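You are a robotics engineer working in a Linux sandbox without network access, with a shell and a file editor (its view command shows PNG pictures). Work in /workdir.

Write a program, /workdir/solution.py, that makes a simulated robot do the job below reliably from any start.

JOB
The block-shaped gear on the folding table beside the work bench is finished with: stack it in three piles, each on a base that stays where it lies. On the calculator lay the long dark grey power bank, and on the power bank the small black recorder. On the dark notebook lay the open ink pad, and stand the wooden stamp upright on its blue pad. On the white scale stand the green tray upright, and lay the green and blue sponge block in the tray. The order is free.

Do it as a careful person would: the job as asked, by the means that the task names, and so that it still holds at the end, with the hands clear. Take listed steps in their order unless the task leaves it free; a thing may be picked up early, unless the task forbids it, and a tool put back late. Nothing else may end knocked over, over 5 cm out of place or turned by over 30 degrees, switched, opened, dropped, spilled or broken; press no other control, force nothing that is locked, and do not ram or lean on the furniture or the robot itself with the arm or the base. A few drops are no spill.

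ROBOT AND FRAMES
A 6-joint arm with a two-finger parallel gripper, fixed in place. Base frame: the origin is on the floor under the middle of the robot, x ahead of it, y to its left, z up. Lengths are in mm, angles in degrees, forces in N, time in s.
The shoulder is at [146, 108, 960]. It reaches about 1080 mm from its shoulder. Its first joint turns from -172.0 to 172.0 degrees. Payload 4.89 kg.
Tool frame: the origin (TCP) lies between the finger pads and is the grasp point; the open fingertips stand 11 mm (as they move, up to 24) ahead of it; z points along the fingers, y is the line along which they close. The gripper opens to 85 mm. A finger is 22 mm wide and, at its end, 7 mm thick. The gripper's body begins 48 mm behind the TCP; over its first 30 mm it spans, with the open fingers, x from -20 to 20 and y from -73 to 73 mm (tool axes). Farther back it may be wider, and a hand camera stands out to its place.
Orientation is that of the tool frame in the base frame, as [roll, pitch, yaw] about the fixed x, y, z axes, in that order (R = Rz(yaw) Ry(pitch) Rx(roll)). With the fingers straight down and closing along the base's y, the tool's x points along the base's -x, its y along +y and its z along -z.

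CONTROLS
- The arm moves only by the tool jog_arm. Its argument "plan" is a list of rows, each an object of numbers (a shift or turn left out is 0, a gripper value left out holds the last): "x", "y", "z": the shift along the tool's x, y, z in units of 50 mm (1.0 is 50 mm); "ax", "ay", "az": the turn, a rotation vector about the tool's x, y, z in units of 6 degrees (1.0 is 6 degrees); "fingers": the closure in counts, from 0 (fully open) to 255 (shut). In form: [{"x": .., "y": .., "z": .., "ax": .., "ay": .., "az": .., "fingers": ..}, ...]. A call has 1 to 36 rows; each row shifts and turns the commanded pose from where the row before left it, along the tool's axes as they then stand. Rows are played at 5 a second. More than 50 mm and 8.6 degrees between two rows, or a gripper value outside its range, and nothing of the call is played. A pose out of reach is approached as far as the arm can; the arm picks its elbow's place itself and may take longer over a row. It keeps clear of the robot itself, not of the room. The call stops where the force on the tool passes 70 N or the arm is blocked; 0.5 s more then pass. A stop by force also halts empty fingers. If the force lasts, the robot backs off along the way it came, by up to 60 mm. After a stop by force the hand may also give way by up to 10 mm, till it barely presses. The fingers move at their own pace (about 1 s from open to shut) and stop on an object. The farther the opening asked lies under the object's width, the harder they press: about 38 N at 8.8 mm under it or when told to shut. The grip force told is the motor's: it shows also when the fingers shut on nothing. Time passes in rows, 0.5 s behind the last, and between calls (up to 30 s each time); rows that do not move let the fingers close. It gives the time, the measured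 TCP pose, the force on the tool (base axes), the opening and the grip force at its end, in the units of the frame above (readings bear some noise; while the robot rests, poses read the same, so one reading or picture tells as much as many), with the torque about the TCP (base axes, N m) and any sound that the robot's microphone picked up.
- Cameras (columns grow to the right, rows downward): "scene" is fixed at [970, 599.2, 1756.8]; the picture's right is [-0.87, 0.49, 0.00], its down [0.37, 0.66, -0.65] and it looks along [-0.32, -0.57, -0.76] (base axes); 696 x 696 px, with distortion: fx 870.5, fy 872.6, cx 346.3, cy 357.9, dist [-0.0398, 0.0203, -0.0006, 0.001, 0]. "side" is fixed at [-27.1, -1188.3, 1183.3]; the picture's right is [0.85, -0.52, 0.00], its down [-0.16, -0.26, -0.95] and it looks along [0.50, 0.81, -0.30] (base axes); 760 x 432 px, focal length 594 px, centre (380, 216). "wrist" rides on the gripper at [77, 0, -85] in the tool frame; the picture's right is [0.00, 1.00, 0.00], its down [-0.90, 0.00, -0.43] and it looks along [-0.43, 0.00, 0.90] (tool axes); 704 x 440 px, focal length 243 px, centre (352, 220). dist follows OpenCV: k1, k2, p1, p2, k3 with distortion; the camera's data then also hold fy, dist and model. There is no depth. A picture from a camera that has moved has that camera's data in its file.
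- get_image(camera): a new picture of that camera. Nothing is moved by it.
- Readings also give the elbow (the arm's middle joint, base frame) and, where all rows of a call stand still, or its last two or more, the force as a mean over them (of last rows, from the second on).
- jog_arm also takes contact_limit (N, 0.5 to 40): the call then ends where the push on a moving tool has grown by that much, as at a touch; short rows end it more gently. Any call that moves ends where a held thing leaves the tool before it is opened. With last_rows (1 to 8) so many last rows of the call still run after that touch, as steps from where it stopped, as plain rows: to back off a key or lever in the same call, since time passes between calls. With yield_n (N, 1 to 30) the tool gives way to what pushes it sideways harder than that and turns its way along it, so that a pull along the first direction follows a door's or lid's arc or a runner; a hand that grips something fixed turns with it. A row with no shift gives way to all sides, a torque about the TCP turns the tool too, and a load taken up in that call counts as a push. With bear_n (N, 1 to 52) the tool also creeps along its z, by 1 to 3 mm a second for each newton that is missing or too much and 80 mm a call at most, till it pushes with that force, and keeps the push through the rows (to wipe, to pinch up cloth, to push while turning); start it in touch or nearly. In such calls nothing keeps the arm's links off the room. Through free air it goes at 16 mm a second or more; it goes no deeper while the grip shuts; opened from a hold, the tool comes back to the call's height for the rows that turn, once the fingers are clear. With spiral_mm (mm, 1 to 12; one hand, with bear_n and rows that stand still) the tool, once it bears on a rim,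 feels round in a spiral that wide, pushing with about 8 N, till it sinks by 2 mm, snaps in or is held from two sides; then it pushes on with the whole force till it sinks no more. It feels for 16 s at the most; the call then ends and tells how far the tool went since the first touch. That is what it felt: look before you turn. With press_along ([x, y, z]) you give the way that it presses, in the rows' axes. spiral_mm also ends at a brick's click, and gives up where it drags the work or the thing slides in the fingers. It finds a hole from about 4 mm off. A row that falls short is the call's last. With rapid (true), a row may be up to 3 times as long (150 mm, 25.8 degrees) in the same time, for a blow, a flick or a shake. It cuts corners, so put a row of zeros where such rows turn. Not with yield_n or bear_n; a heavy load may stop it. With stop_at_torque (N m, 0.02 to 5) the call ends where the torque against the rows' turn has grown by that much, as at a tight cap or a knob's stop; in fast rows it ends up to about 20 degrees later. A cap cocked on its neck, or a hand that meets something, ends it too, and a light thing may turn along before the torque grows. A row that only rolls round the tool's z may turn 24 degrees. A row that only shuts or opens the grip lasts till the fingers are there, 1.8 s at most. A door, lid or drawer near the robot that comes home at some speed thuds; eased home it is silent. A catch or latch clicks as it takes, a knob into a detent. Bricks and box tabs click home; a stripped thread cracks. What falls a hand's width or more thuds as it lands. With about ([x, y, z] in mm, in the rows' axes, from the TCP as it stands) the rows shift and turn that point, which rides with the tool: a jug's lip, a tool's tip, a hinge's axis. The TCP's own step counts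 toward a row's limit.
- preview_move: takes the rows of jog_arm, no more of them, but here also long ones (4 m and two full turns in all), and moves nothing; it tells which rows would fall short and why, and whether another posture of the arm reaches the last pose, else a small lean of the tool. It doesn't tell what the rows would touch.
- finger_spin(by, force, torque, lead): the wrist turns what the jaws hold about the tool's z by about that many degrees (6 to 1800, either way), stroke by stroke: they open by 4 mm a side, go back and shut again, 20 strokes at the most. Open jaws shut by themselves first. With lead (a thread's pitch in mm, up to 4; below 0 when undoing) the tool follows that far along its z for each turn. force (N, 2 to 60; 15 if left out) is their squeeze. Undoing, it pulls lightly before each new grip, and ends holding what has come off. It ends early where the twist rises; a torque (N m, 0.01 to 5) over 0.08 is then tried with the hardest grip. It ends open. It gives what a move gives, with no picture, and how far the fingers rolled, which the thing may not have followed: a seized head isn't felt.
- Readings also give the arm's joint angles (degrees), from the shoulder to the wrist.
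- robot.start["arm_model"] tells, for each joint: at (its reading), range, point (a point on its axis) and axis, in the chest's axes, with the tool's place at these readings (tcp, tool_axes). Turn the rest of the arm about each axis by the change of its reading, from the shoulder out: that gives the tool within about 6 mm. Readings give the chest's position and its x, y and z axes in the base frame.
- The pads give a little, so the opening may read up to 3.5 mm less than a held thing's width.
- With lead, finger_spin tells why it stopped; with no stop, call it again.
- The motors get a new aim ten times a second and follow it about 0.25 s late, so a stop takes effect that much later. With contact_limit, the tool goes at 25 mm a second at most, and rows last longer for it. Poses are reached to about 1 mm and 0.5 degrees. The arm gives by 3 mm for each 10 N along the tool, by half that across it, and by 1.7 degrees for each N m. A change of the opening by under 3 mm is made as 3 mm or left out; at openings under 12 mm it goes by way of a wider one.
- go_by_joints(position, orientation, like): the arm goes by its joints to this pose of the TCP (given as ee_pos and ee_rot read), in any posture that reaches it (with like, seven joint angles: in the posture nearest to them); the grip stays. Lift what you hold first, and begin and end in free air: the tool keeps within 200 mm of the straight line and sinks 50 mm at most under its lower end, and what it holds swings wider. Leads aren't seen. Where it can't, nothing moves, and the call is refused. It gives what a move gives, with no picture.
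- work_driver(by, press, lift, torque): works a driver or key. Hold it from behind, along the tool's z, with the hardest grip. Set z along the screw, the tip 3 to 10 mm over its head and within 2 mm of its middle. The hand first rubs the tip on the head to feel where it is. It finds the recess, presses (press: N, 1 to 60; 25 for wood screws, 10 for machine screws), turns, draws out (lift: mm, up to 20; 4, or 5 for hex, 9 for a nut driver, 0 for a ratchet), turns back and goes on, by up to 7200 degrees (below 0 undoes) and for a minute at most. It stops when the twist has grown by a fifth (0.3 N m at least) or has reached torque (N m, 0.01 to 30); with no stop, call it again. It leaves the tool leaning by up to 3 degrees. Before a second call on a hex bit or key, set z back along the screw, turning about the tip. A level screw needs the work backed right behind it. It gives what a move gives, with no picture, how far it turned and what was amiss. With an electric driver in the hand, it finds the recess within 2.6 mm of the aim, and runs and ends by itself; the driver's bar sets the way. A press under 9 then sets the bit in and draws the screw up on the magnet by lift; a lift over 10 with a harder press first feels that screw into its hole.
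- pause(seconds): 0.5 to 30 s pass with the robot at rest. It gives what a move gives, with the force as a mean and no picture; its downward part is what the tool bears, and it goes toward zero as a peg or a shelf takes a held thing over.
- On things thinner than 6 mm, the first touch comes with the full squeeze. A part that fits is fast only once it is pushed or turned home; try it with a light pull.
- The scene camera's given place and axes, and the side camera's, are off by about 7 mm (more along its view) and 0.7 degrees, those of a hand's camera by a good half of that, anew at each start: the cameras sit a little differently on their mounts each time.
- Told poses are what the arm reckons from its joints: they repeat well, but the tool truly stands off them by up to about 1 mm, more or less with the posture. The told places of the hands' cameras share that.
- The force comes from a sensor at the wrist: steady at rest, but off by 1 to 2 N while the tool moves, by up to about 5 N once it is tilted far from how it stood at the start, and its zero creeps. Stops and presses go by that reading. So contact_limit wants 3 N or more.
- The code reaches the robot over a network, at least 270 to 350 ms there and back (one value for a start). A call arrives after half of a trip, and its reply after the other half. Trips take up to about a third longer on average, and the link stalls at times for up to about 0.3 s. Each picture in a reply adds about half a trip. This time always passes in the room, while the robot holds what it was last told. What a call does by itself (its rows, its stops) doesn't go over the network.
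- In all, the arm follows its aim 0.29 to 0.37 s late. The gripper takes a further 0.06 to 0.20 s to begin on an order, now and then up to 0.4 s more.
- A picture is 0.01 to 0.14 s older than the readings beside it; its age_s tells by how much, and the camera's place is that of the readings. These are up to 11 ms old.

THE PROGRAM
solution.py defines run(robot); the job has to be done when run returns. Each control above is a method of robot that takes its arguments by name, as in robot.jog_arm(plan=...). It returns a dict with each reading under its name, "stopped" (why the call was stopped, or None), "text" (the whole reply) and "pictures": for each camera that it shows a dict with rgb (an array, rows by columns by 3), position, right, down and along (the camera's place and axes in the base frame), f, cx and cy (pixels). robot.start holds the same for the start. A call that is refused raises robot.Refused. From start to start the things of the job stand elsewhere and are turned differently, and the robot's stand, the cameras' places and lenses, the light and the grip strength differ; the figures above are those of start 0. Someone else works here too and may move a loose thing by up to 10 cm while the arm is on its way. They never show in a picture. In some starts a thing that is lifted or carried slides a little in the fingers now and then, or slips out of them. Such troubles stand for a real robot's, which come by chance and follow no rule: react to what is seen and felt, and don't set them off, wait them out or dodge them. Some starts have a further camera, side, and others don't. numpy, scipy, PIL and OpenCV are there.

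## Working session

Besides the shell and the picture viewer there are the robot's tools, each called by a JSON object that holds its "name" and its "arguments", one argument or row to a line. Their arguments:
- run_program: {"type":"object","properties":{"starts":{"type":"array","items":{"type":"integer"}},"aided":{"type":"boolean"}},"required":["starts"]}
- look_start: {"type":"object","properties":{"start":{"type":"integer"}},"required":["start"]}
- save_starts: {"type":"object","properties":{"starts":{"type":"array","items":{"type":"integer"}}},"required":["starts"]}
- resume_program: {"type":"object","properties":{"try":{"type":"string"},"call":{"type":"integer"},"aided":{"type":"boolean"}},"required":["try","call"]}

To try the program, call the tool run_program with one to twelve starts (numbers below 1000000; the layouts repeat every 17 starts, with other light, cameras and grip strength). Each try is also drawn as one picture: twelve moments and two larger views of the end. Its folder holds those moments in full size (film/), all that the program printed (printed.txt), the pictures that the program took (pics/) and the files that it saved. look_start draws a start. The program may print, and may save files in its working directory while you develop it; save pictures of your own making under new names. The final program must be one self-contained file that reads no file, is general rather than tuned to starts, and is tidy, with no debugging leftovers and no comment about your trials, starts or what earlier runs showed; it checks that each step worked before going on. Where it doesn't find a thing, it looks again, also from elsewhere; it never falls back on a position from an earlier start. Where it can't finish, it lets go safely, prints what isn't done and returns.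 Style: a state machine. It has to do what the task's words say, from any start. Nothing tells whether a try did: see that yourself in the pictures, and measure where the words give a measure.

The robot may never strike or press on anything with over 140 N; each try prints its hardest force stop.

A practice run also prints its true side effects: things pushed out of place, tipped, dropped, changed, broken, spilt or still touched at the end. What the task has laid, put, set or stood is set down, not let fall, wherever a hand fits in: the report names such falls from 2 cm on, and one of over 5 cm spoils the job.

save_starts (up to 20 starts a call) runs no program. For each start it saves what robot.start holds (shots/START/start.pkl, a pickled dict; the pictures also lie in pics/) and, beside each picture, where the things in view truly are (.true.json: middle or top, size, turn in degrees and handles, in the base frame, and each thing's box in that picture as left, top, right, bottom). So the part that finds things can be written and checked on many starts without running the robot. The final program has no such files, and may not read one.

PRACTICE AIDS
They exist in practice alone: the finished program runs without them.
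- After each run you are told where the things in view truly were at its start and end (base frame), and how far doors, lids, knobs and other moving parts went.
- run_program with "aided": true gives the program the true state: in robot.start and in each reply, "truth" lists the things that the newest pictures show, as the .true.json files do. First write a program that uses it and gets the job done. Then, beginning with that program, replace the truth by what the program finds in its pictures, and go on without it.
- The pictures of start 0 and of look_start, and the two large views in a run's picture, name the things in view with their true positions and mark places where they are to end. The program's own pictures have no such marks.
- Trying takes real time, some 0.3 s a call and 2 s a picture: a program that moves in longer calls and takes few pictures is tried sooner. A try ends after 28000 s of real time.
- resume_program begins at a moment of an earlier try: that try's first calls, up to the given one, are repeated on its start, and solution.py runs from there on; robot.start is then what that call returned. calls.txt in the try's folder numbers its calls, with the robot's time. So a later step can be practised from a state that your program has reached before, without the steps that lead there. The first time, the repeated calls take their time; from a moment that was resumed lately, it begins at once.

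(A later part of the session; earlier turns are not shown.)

View /tmp/v/scene_a.png

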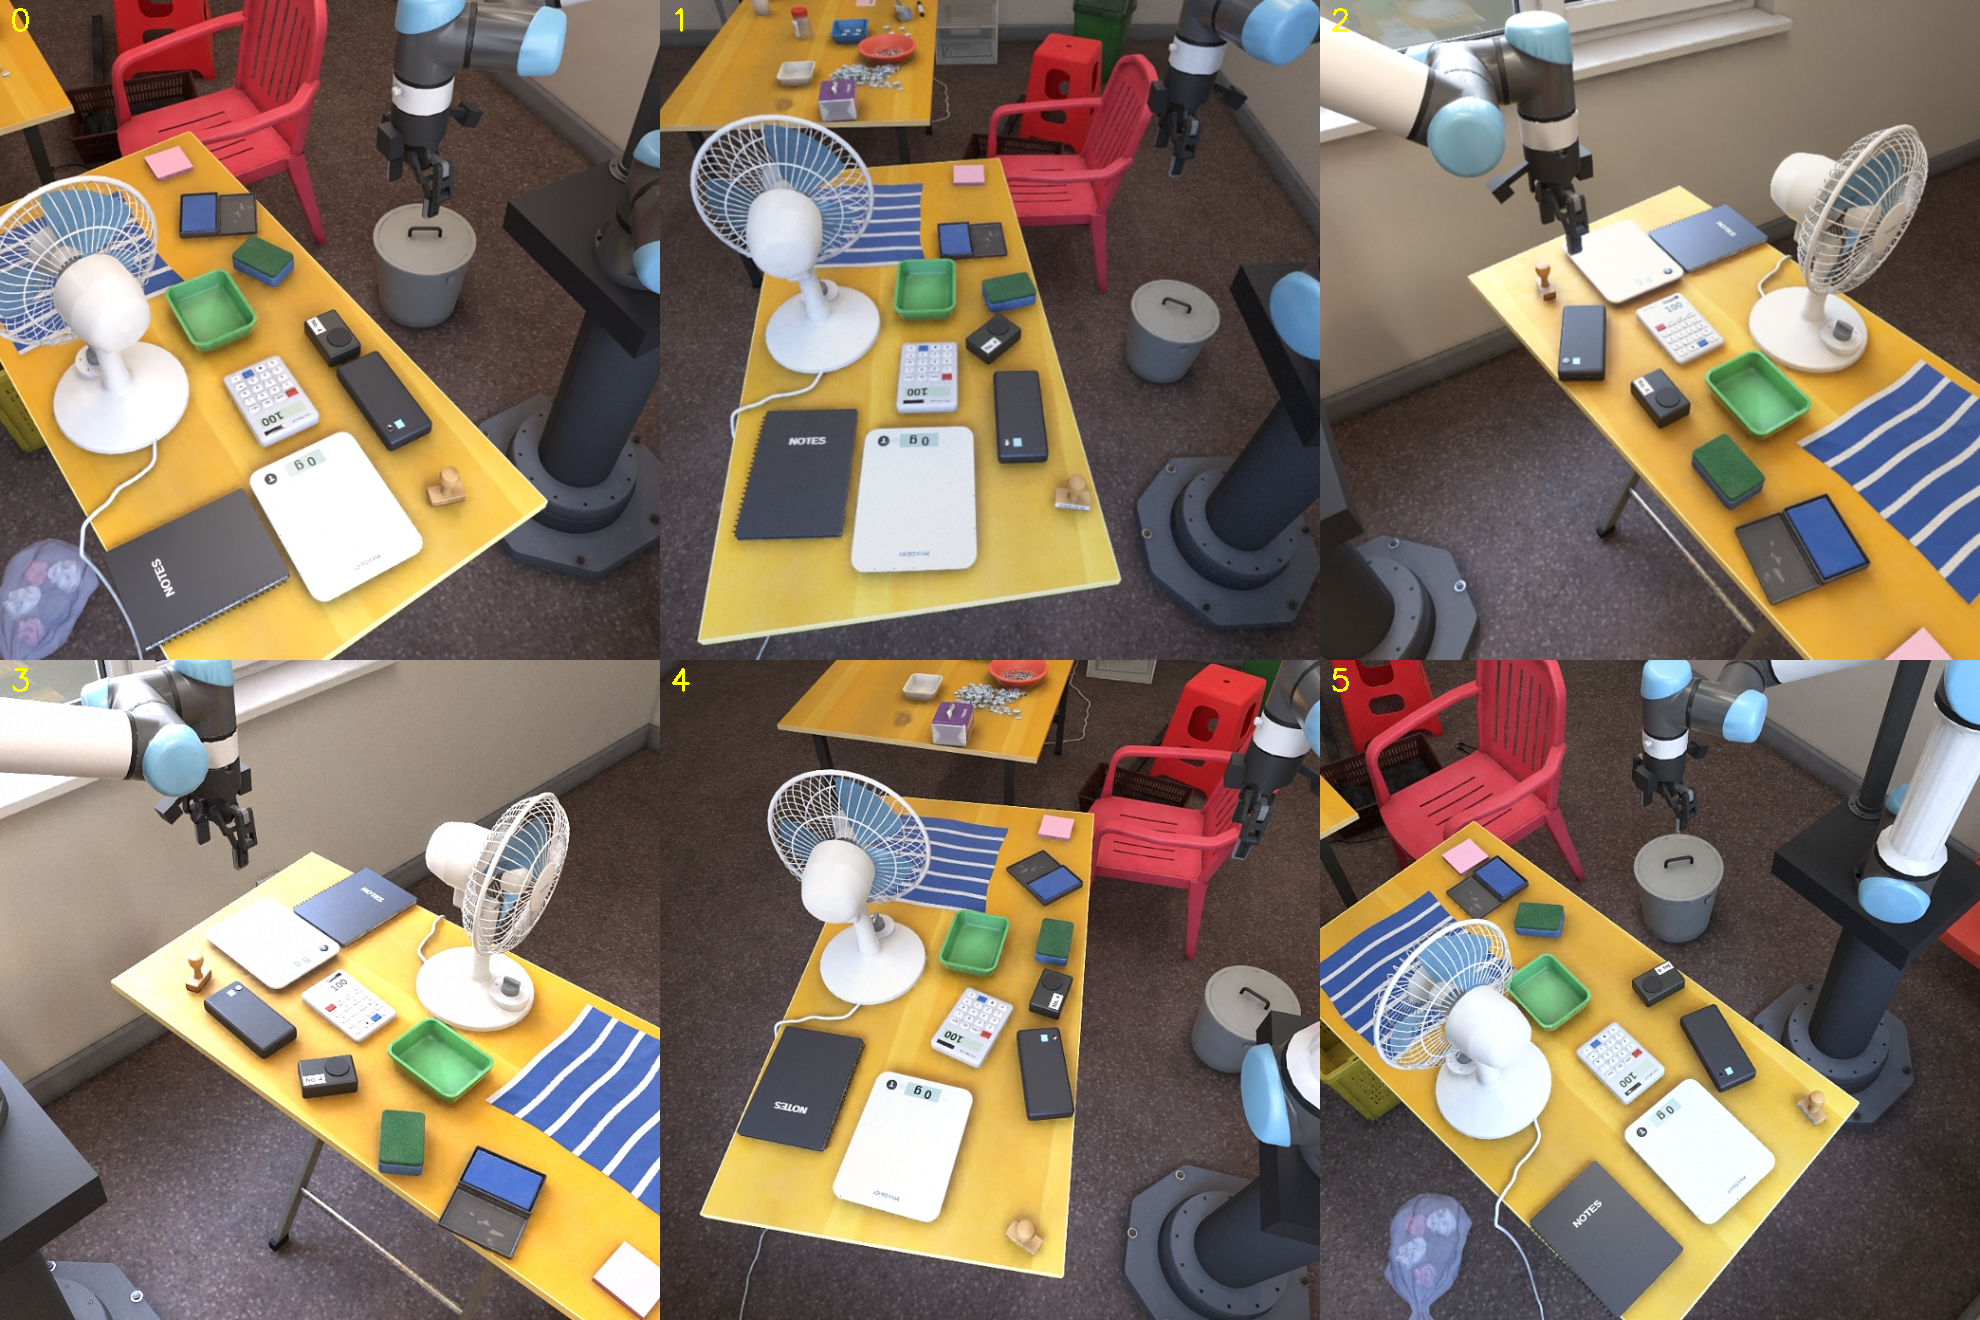

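View /tmp/v/scene_b.png

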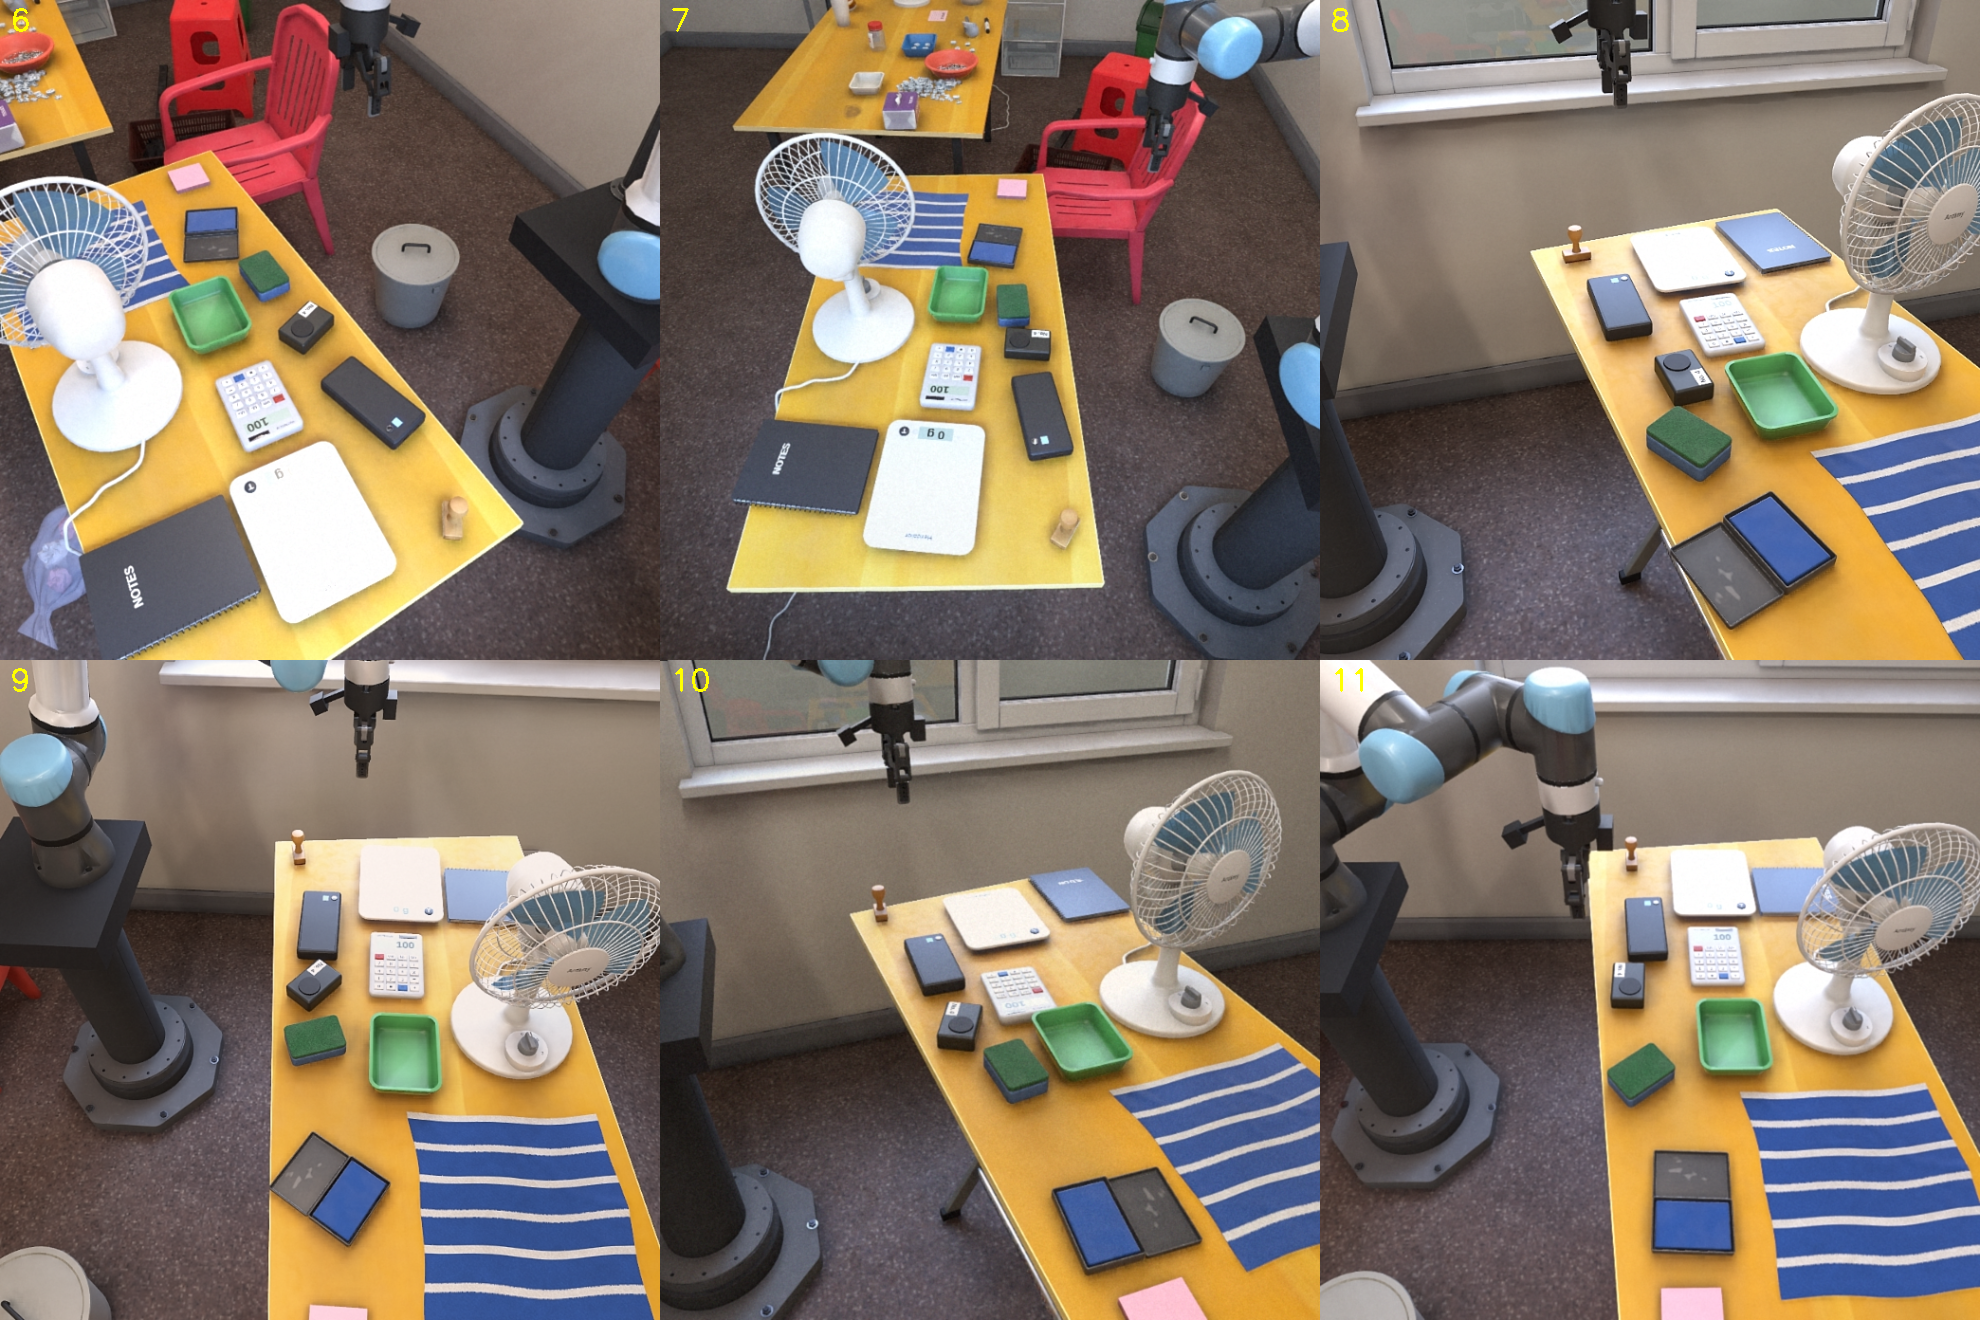

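```bash
cd /workdir; cat > /tmp/mont2.py <<'E'
import pickle,numpy as np,cv2,sys
def load(s): return pickle.load(open(f'/workdir/shots/{s}/start.pkl','rb'))
ims=[]
for s in (2,3,6,11,13,14):
    im=load(s)['pictures']['wrist']['rgb'][:,:,::-1].copy()
    cv2.putText(im,str(s),(10,30),0,1,(0,255,255),2); ims.append(im)
cv2.imwrite(f'/tmp/v/w.png',np.vstack([np.hstack(ims[:2]),np.hstack(ims[2:4]),np.hstack(ims[4:])]))
E
python3 /tmp/mont2.py
```

```text
(no output)
```

View /tmp/v/w.png

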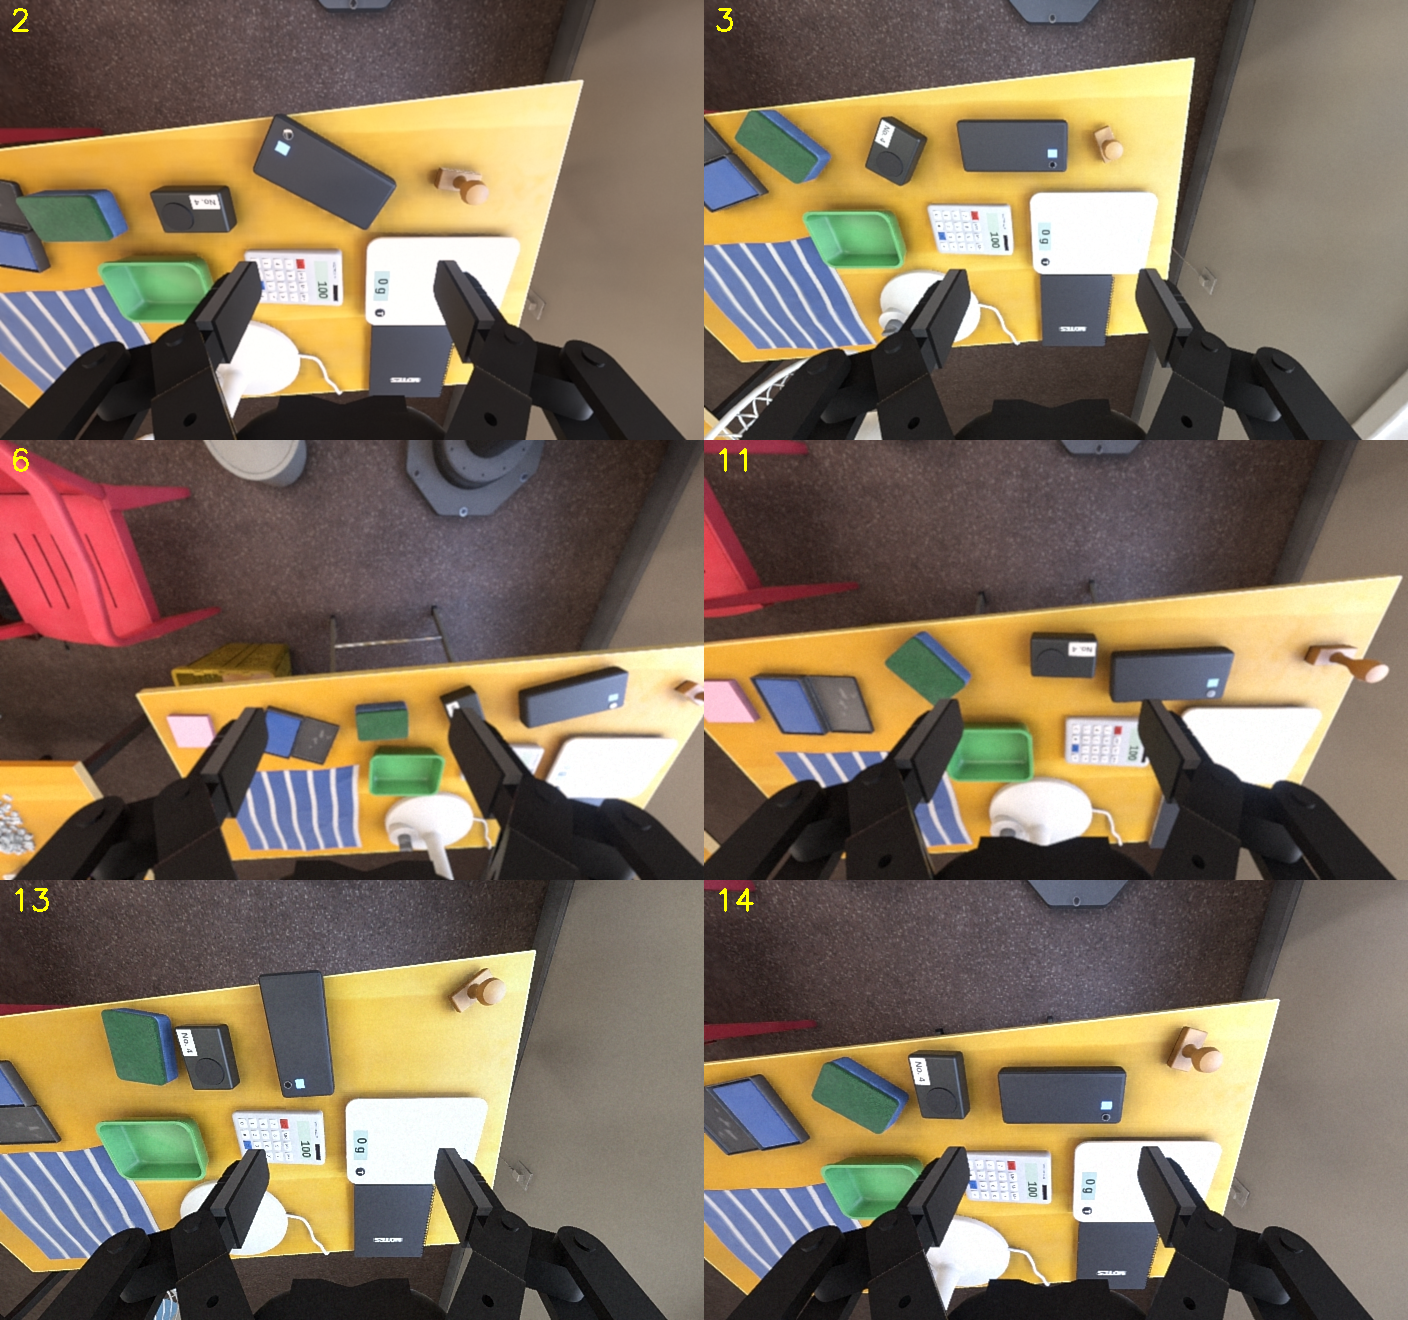

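```bash
cd /workdir; mkdir -p dev; cat > dev/base.py <<'E'
import numpy as np, cv2, pickle, json
from scipy.spatial.transform import Rotation as Rot

def pose_of(r):
    return np.array(r['ee_pos'],float), Rot.from_euler('xyz',r['ee_rot'],degrees=True).as_matrix()
def down(yaw,lean=0):
    # yaw 0: camera toward the robot
    return Rot.from_euler('z',yaw,degrees=True).as_matrix()@np.diag([-1.,1,-1])@Rot.from_euler('y',lean,degrees=True).as_matrix()
class Arm:
    def __init__(s,robot):
        s.r=robot; s.last=robot.start; s.f=0
    def rows(s,p1,R1,step=45,ang=8):
        p0,R0=pose_of(s.last)
        rv=Rot.from_matrix(R0.T@R1).as_rotvec()
        n=int(max(1,np.ceil(np.linalg.norm(p1-p0)/step),np.ceil(np.degrees(np.linalg.norm(rv))/ang)))
        out=[];R=R0
        for i in range(n):
            d=R.T@(p1-p0)/n/50; a=np.degrees(rv)/n/6
            out.append(dict(x=d[0],y=d[1],z=d[2],ax=a[0],ay=a[1],az=a[2]))
            R=R@Rot.from_rotvec(rv/n).as_matrix()
        return [{k:float(v) for k,v in r.items()} for r in out]
    def go(s,p,R,step=45,**kw):
        rows=s.rows(np.array(p,float),R,step)
        for i in range(0,len(rows),36):
            s.last=s.r.jog_arm(plan=rows[i:i+36],**kw)
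            if s.last['stopped']: break
        q,Q=pose_of(s.last)
        print('go',np.round(p,1),'err',np.round(q-p,1),np.round(np.degrees(Rot.from_matrix(R.T@Q).as_rotvec()),2),'F',s.last['ft_force'],'w',s.last['width'],'t',s.last['t'],s.last['stopped'],list(s.last.get('pictures',{})))
        return s.last
    def grip(s,c):
        s.last=s.r.jog_arm(plan=[dict(fingers=c)])
        print('grip',c,s.last['width'],s.last['grasp_force'],s.last['ft_force'],s.last['t'])
        return s.last
    def pic(s,cam='wrist'):
        r=s.r.get_image(camera=cam); return r
def truth(r):
    T={}
    tr=r['truth']
    if isinstance(tr,dict): tr=tr.get('things',tr)
    for t in tr: T[t['name']+('_top' if 'top' in t else '')]=t
    return T
E
cat dev/base.py > solution.py; cat >> solution.py <<'E'
def run(robot):
    a=Arm(robot); T=truth(robot.start)
    print(robot.start['truth'])
    r=a.go([600,-200,1000],down(0)); print(r['text']); print(r.keys())
    r=a.pic(); print(r['text'][:600]); print(r.keys())
    for name in ['ink pad','sponge','green parts tray','small recorder','calculator','power bank','rubber stamp']:
        c=np.array(T[name]['centre'])
        x=min(c[0]+10,690)
        a.go([x,c[1],800 if name!='rubber stamp' else 820],down(0)); a.pic()
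        if name=='ink pad':
            a.go([c[0]+10,c[1],760],down(-24)); a.pic()
            a.go([c[0]-50,c[1]+20,760],down(-24,-25)); a.pic()
            a.go([c[0],c[1]+60,770],down(-90,-25)); a.pic(); a.pic('side'); a.pic('scene')
    a.go([560,172,850],down(0)); a.go([480,172,780],down(0,-25)); a.pic()
    a.go([480,172,900],down(0))
    for c in (40,80,120,160,200,230,255,0): a.grip(c)
    a.go([720,120,900],down(0)); a.pic()
    a.go([880,150,900],down(0)); a.pic(); a.pic('scene'); a.pic('side')
E
```

```text
(no output)
```

{"name": "run_program", "arguments": {
  "starts": [0],
  "aided": true
}}

```text
start 0: the program ran to its end; ended at 58 s after 42 calls; force stops 0; side effects: none; picture: runs/002_start0/film.png
truly, at the start (base frame, mm): power bank middle [540.0, -10.0, 714.0], turned 0.0 degrees; calculator middle [690.0, -100.0, 710.0], turned 0.0 degrees; small recorder middle [549.0, -155.0, 715.0], turned 0.0 degrees; ink pad middle [585.0, -530.0, 708.0], turned 66.0 degrees; notebook middle [900.0, 100.0, 706.0], turned -90.0 degrees; rubber stamp middle [546.0, 172.0, 734.0], turned -17.0 degrees; ink pad top [618.0, -545.0, 714.0], turned 66.0 degrees; green parts tray middle [700.0, -300.0, 717.0], turned -90.0 degrees; kitchen scale pan top [700.0, 138.0, 718.0], turned 0.0 degrees; sponge middle [570.0, -368.0, 716.0]; pass tray top [700.0, -300.0, 704.0], turned -90.0 degrees; power bank key middle [565.0, 49.0, 728.0], slid to -0.0 (shut 0.0, open 2.0)
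truly, at the end (base frame, mm): power bank middle [540.0, -10.0, 714.0], turned 0.0 degrees; calculator middle [690.0, -100.0, 710.0], turned 0.0 degrees; small recorder middle [549.0, -155.0, 715.0], turned 0.0 degrees; ink pad middle [585.0, -530.0, 708.0], turned 66.0 degrees; notebook middle [900.0, 100.0, 706.0], turned -90.0 degrees; rubber stamp middle [546.0, 172.0, 734.0], turned -17.0 degrees; ink pad top [618.0, -545.0, 714.0], turned 66.0 degrees; green parts tray middle [700.0, -300.0, 717.0], turned -90.0 degrees; kitchen scale pan top [700.0, 138.0, 718.0], turned 0.0 degrees; sponge middle [570.0, -368.0, 716.0]; pass tray top [700.0, -300.0, 704.0], turned -90.0 degrees; kitchen scale tare button middle [755.0, 34.0, 719.0], slid to -0.0 (shut 0.0, open 2.0); kitchen scale middle [700.0, 120.0, 709.0], turned 0.0 degrees; power bank key middle [565.0, 49.0, 728.0], slid to -0.0 (shut 0.0, open 2.0); desk fan middle [889.0, -215.0, 899.0], turned 10.0 degrees; desk fan vanes middle [896.0, -256.0, 965.0], turned to -0.0 degrees (shut 0.0, open 180.0)
truly, parts that move: power bank key slides from 0 (shut) to 2 (open) mm: -0 at the start, -0 to -0 on the way, -0 at the end; desk fan vanes turns from 0 (shut) to 180 (open) degrees: -0 at the start, -0 to -0 on the way, -0 at the end; kitchen scale tare button slides from 0 (shut) to 2 (open) mm: -0 at the start, -0 to -0 on the way, -0 at the end; desk fan speed dial turns from 0 (shut) to 120 (open) degrees: 0 at the start, 0 to 0 on the way, 0 at the end
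: 1.7
ee_pos: [600.2, -199.6, 999.8]
ee_rot: [180.0, -0.2, 180.0]
ft_force: [0.1, -0.1, 0.5]
wrist_torque: [0.0, 0.02, -0.01]
width: 85.1
grasp_force: 0.0
joint angles: [-33.7, 12.6, 0.0, 97.2, 109.6, 90.1, -33.7]
elbow: [140.9, -44.9, 1375.0]
joints allow a turn about the tool's z of: [200.0, -140.0]
chest position: [-0.0, 0.2, 959.9]
chest axes: [[1.0, 0.0, 0.0], [0.0, 1.0, 0.0], [0.0, 0.0, 1.0]]
dict_keys(['stopped', 'text', 't', 'ee_pos', 'ee_rot', 'ft_force', 'wrist_torque', 'width', 'grasp_force', 'joint angles', 'elbow', "joints allow a turn about the tool's z of", 'chest position', 'chest axes', 'truth', 'pictures'])
taken
dict_keys(['stopped', 'text', 'taken', 'truth', 'pictures'])
go [ 595. -530.  800.] err [ 0.1 -0.4  0.2] [0. 0. 0.] F [0.3, -0.3, 0.8] w 85.1 t 5.2 None []
go [ 595. -530.  760.] err [0.3 0.  0.7] [ 0.   0.1 -0.2] F [0.6, -0.3, 0.7] w 85.1 t 7.5 None []
go [ 535. -510.  760.] err [-0.3  0.3 -0.9] [ 0.03 -0.1   0.27] F [2.1, -0.5, -0.5] w 85.1 t 9.9 None []
go [ 585. -470.  770.] err [0.5 0.5 0.2] [-0.16 -0.    0.09] F [0.3, -0.6, 0.2] w 85.1 t 13.3 None []
go [ 580. -368.  800.] err [-0.3  0.1 -0.2] [ 0.2 -0.1  0.1] F [0.0, 0.0, 0.4] w 85.1 t 18.6 None []
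go [ 690. -300.  800.] err [-0.3  0.3 -0.6] [ 0.   0.4 -0.3] F [0.3, -0.3, 0.4] w 85.1 t 21.1 None []
go [ 559. -155.  800.] err [0.2 0.  0.4] [-0.1 -0.5  0.2] F [0.7, -0.1, 0.4] w 85.1 t 24.0 None []
go [ 690. -100.  800.] err [ 0.2  0.8 -1.6] [0.1 0.5 0.3] F [0.1, 0.1, 0.6] w 85.1 t 26.4 None []
go [550. -10. 800.] err [-0.7 -1.3 -0.2] [ 0.2 -0.1 -0.2] F [0.3, -0.3, 0.2] w 85.1 t 28.8 None []
go [556. 172. 820.] err [-0.3 -0.3  1.2] [-0.3 -0.2 -0.2] F [0.2, 0.0, 0.0] w 85.1 t 31.6 None []
go [560 172 850] err [-0.2 -0.4  0. ] [0.1 0.  0.3] F [-0.4, -0.1, -0.1] w 85.1 t 33.5 None []
go [480 172 780] err [-0.1 -0.6  0. ] [-0.08  0.1  -0.18] F [2.2, -0.7, 0.0] w 85.1 t 35.3 None []
go [480 172 900] err [0.6 1.  0.4] [-0.1  0.  -0. ] F [0.4, -0.3, -0.3] w 85.1 t 37.8 None []
grip 40 72.3 0.2 [0.3, -0.2, -0.4] 39.5
grip 80 58.4 0.0 [0.5, -0.2, -0.1] 41.4
grip 120 45.1 0.0 [0.2, -0.4, -0.5] 43.0
grip 160 32.3 0.1 [0.5, -0.2, -0.3] 44.6
grip 200 18.4 0.1 [0.3, -0.3, -0.3] 46.3
grip 230 8.3 0.1 [0.5, -0.3, -0.2] 48.0
grip 255 0.0 30.5 [0.2, -0.2, -0.3] 49.5
grip 0 84.8 0.1 [0.3, 0.0, -0.1] 51.7
go [720 120 900] err [-0.1 -0.3 -0.2] [ 0.1  0.1 -0. ] F [0.3, -0.1, 0.2] w 84.8 t 54.0 None []
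go [880 150 900] err [-1.   0.6  0.9] [ 0.2  0.1 -0. ] F [0.1, -0.6, -0.4] w 84.8 t 56.4 None []
```

```bash
cd /workdir; ls runs/002_start0 runs/002_start0/pics; head -c 600 runs/002_start0/calls.txt; cat > dev/m.py <<'E'
import sys,cv2,numpy as np
out=sys.argv[1]; cols=int(sys.argv[2]); sc=float(sys.argv[3]); ims=[cv2.imread(f) for f in sys.argv[4:]]
h=max(i.shape[0] for i in ims); w=max(i.shape[1] for i in ims)
L=[]
for i,f in zip(ims,sys.argv[4:]):
    c=np.zeros((h,w,3),np.uint8); c[:i.shape[0],:i.shape[1]]=i
    c=cv2.resize(c,None,fx=sc,fy=sc,interpolation=cv2.INTER_AREA if sc<1 else cv2.INTER_CUBIC)
    cv2.putText(c,'/'.join(f.split('/')[-3::2]),(4,14),0,.45,(0,255,255),1); L.append(c)
while len(L)%cols: L.append(np.zeros_like(L[0]))
cv2.imwrite(out,np.vstack([np.hstack(L[i:i+cols]) for i in range(0,len(L),cols)]))
E
python3 dev/m.py /tmp/v/a.png 2 1 $(ls runs/002_start0/pics/*wrist.png | sed -n 2,7p); python3 dev/m.py /tmp/v/b.png 2 1 $(ls runs/002_start0/pics/*wrist.png | sed -n 8,15p)
```

```text
runs/002_start0:
calls.txt
film
film.png
pics
printed.txt
solution.py

runs/002_start0/pics:
000_scene.json
000_scene.png
000_side.json
000_side.png
000_wrist.json
000_wrist.png
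002_wrist.json
002_wrist.png
005_wrist.json
005_wrist.png
007_wrist.json
007_wrist.png
009_wrist.json
009_wrist.png
012_wrist.json
012_wrist.png
013_side.json
013_side.png
014_scene.json
014_scene.png
016_wrist.json
016_wrist.png
019_wrist.json
019_wrist.png
021_wrist.json
021_wrist.png
024_wrist.json
024_wrist.png
026_wrist.json
026_wrist.png
029_wrist.json
029_wrist.png
032_wrist.json
032_wrist.png
047_wrist.json
047_wrist.png
049_wrist.json
049_wrist.png
050_scene.json
050_scene.png
051_side.json
051_side.png
1 1.7 s jog_arm
2 2.0 s get_image
3 5.2 s jog_arm
4 5.6 s get_image
5 7.5 s jog_arm
6 7.9 s get_image
7 9.9 s jog_arm
8 10.3 s get_image
9 13.3 s jog_arm
10 13.7 s get_image
11 14.2 s get_image
12 14.9 s get_image
13 18.6 s jog_arm
14 19.0 s get_image
15 21.1 s jog_arm
16 21.5 s get_image
17 24.0 s jog_arm
18 24.4 s get_image
19 26.4 s jog_arm
20 26.8 s get_image
21 28.8 s jog_arm
22 29.2 s get_image
23 31.6 s jog_arm
24 32.0 s get_image
25 33.5 s jog_arm
26 35.3 s jog_arm
27 35.8 s get_image
28 37.8 s jog_arm
29 39.5 s jog_arm
30 41.4 s jog_arm
31 43.0 s jog_arm
32 44.6 s jog_arm
33 46.3 s jo
```

View /tmp/v/a.png

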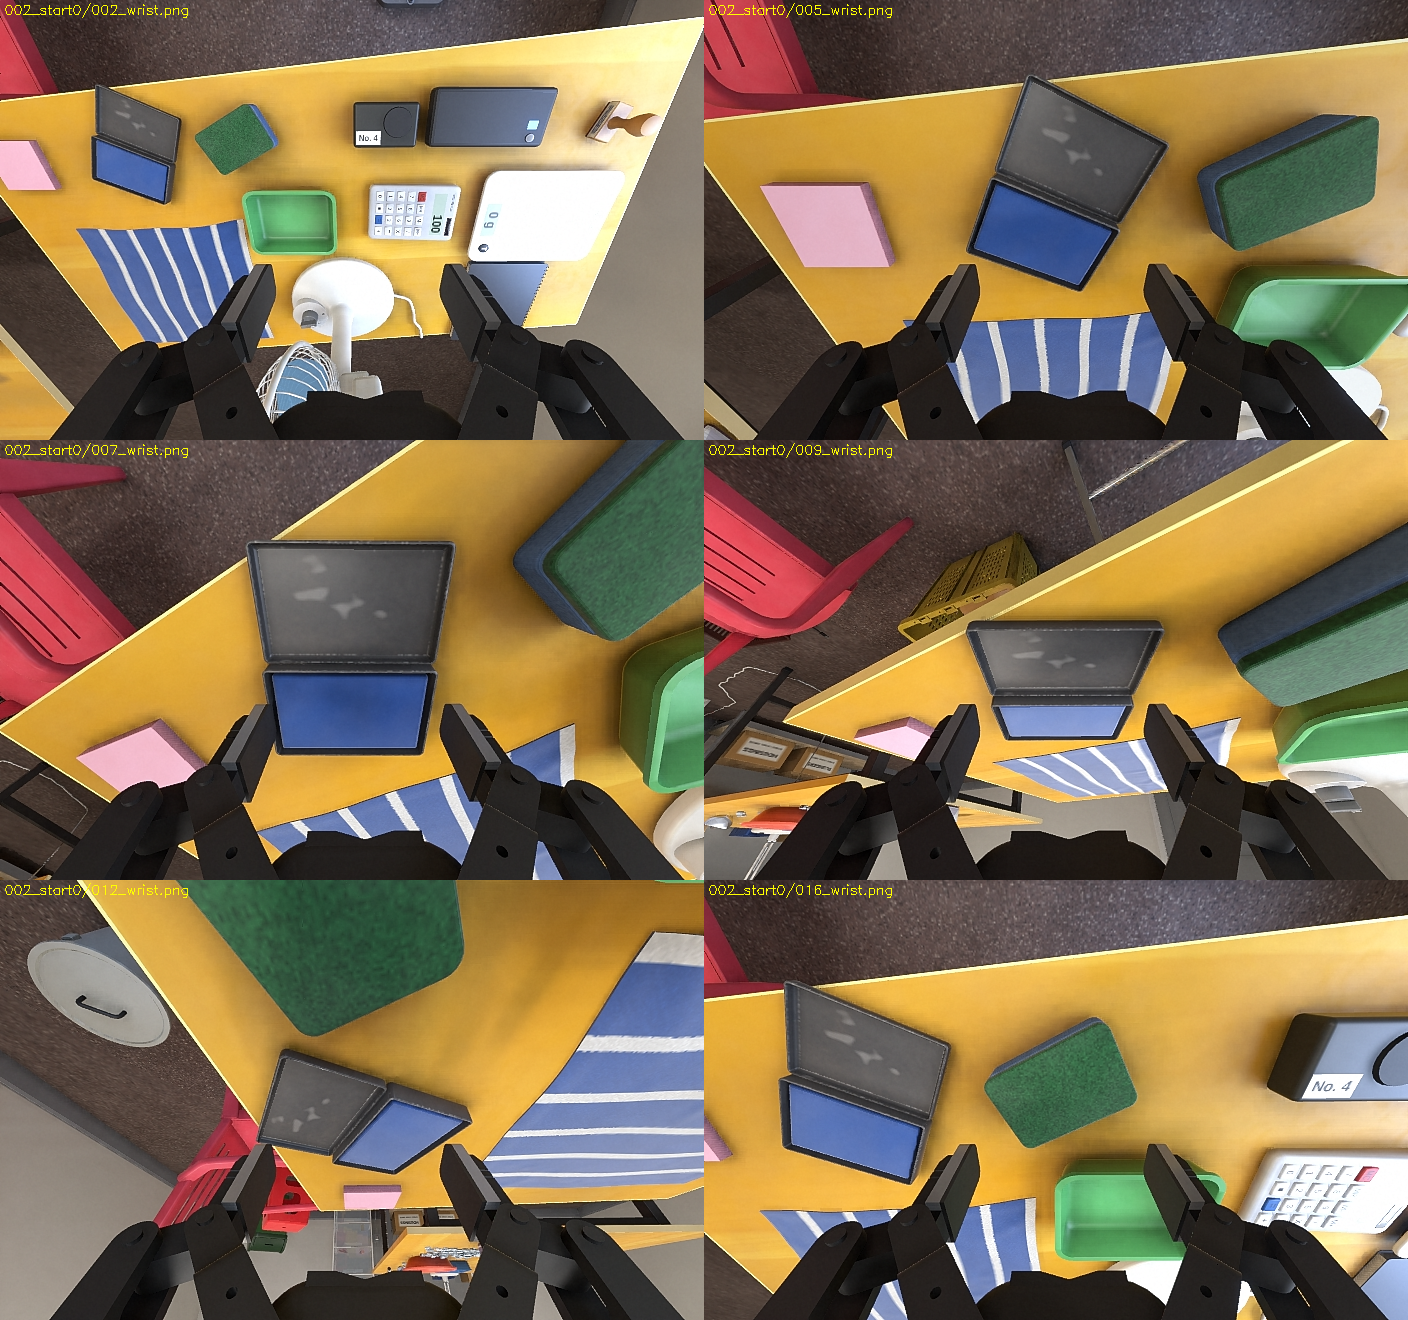

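View /tmp/v/b.png

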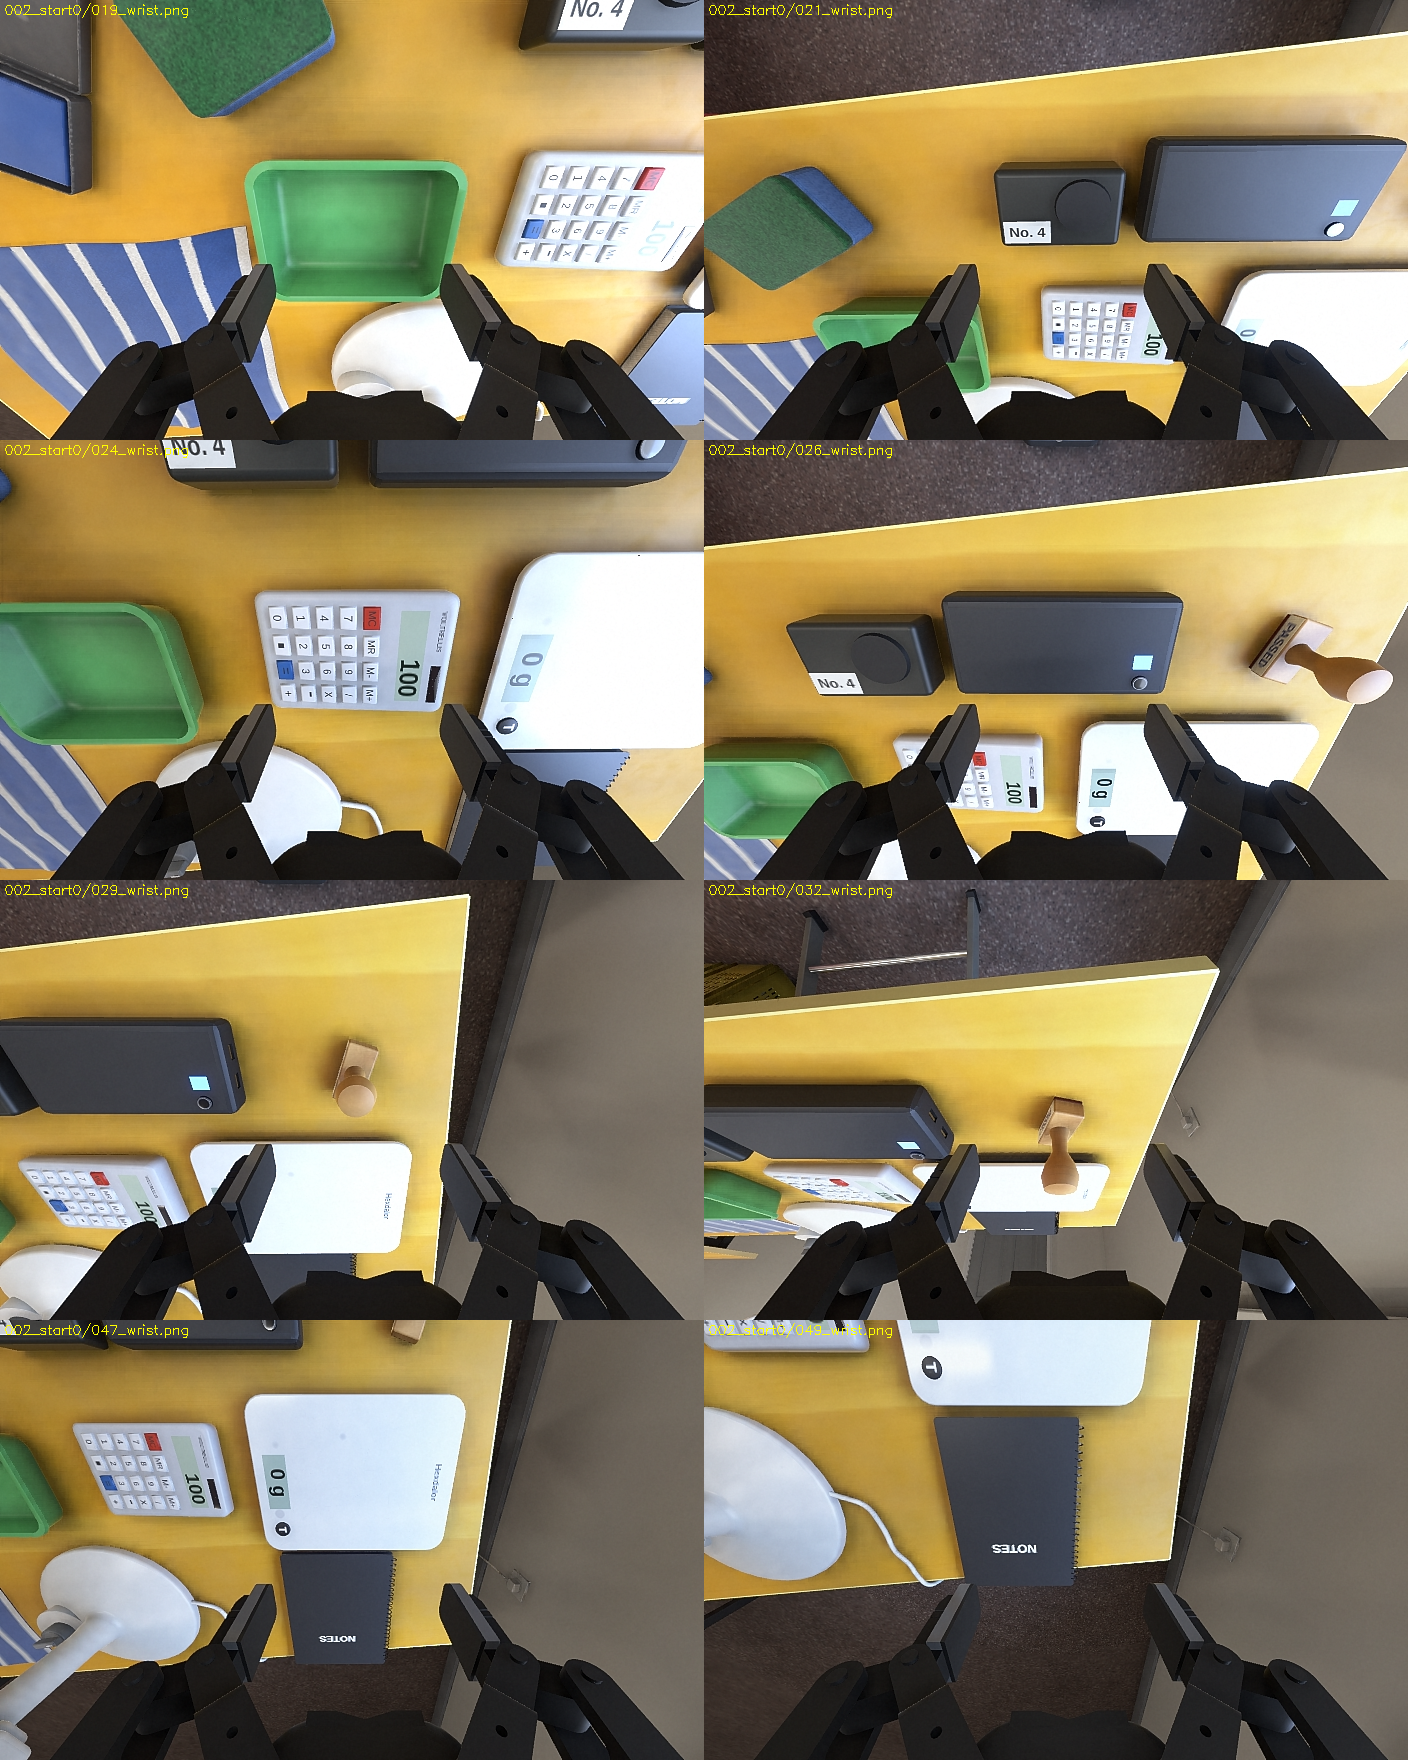

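```bash
cd /workdir; cat dev/base.py > solution.py; cat >> solution.py <<'E'
def loc(t,x,y):
    a=np.radians(t['yaw']); c=t['centre']
    return np.array([c[0]+x*np.cos(a)-y*np.sin(a), c[1]+x*np.sin(a)+y*np.cos(a)])
def run(robot):
    a=Arm(robot); T=truth(robot.start)
    a.go([600,-200,900],down(0))
    for i in range(4):
        for sg in (1,-1):
            r=robot.jog_arm(plan=[dict(y=.8*sg,az=sg)]*2 if sg>0 else [dict(az=-1),dict(y=-.8)]*2); print(r['ee_pos'],r['ee_rot'])
    for i in range(2):
        r=robot.jog_arm(plan=[dict(x=0)]); print('z',r['ee_pos'],r['ee_rot'])
    for i in range(4):
        r=robot.jog_arm(plan=[dict(x=0.01)]); print('s',r['ee_pos'],r['ee_rot'])
    a.last=r
    a.grip(255)
    def probe(name,xy,yaw,z0):
        a.go([*xy,800],down(yaw)); a.go([*xy,z0+24+8],down(yaw))
        r=a.go([*xy,z0+24-14],down(yaw),step=1,contact_limit=3)
        print('PROBE',name,r['ee_pos'][2]-24,r['ft_force'],r['text'][:200] if name=='table' else '')
        a.go([*xy,800],down(yaw))
    ip=T['ink pad']
    probe('table',[560,-260],0,700)
    probe('lid',loc(ip,0,36),66,710)
    probe('pad',loc(ip,0,-36),66,716)
    probe('tray',[680,-300],0,706)
    probe('calc keys',[690,-130],0,722)
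    probe('calc disp',[690,-50],0,722)
    probe('rec',[549,-135],0,732)
    probe('rec2',[549,-185],0,732)
E
```

```text
(no output)
```

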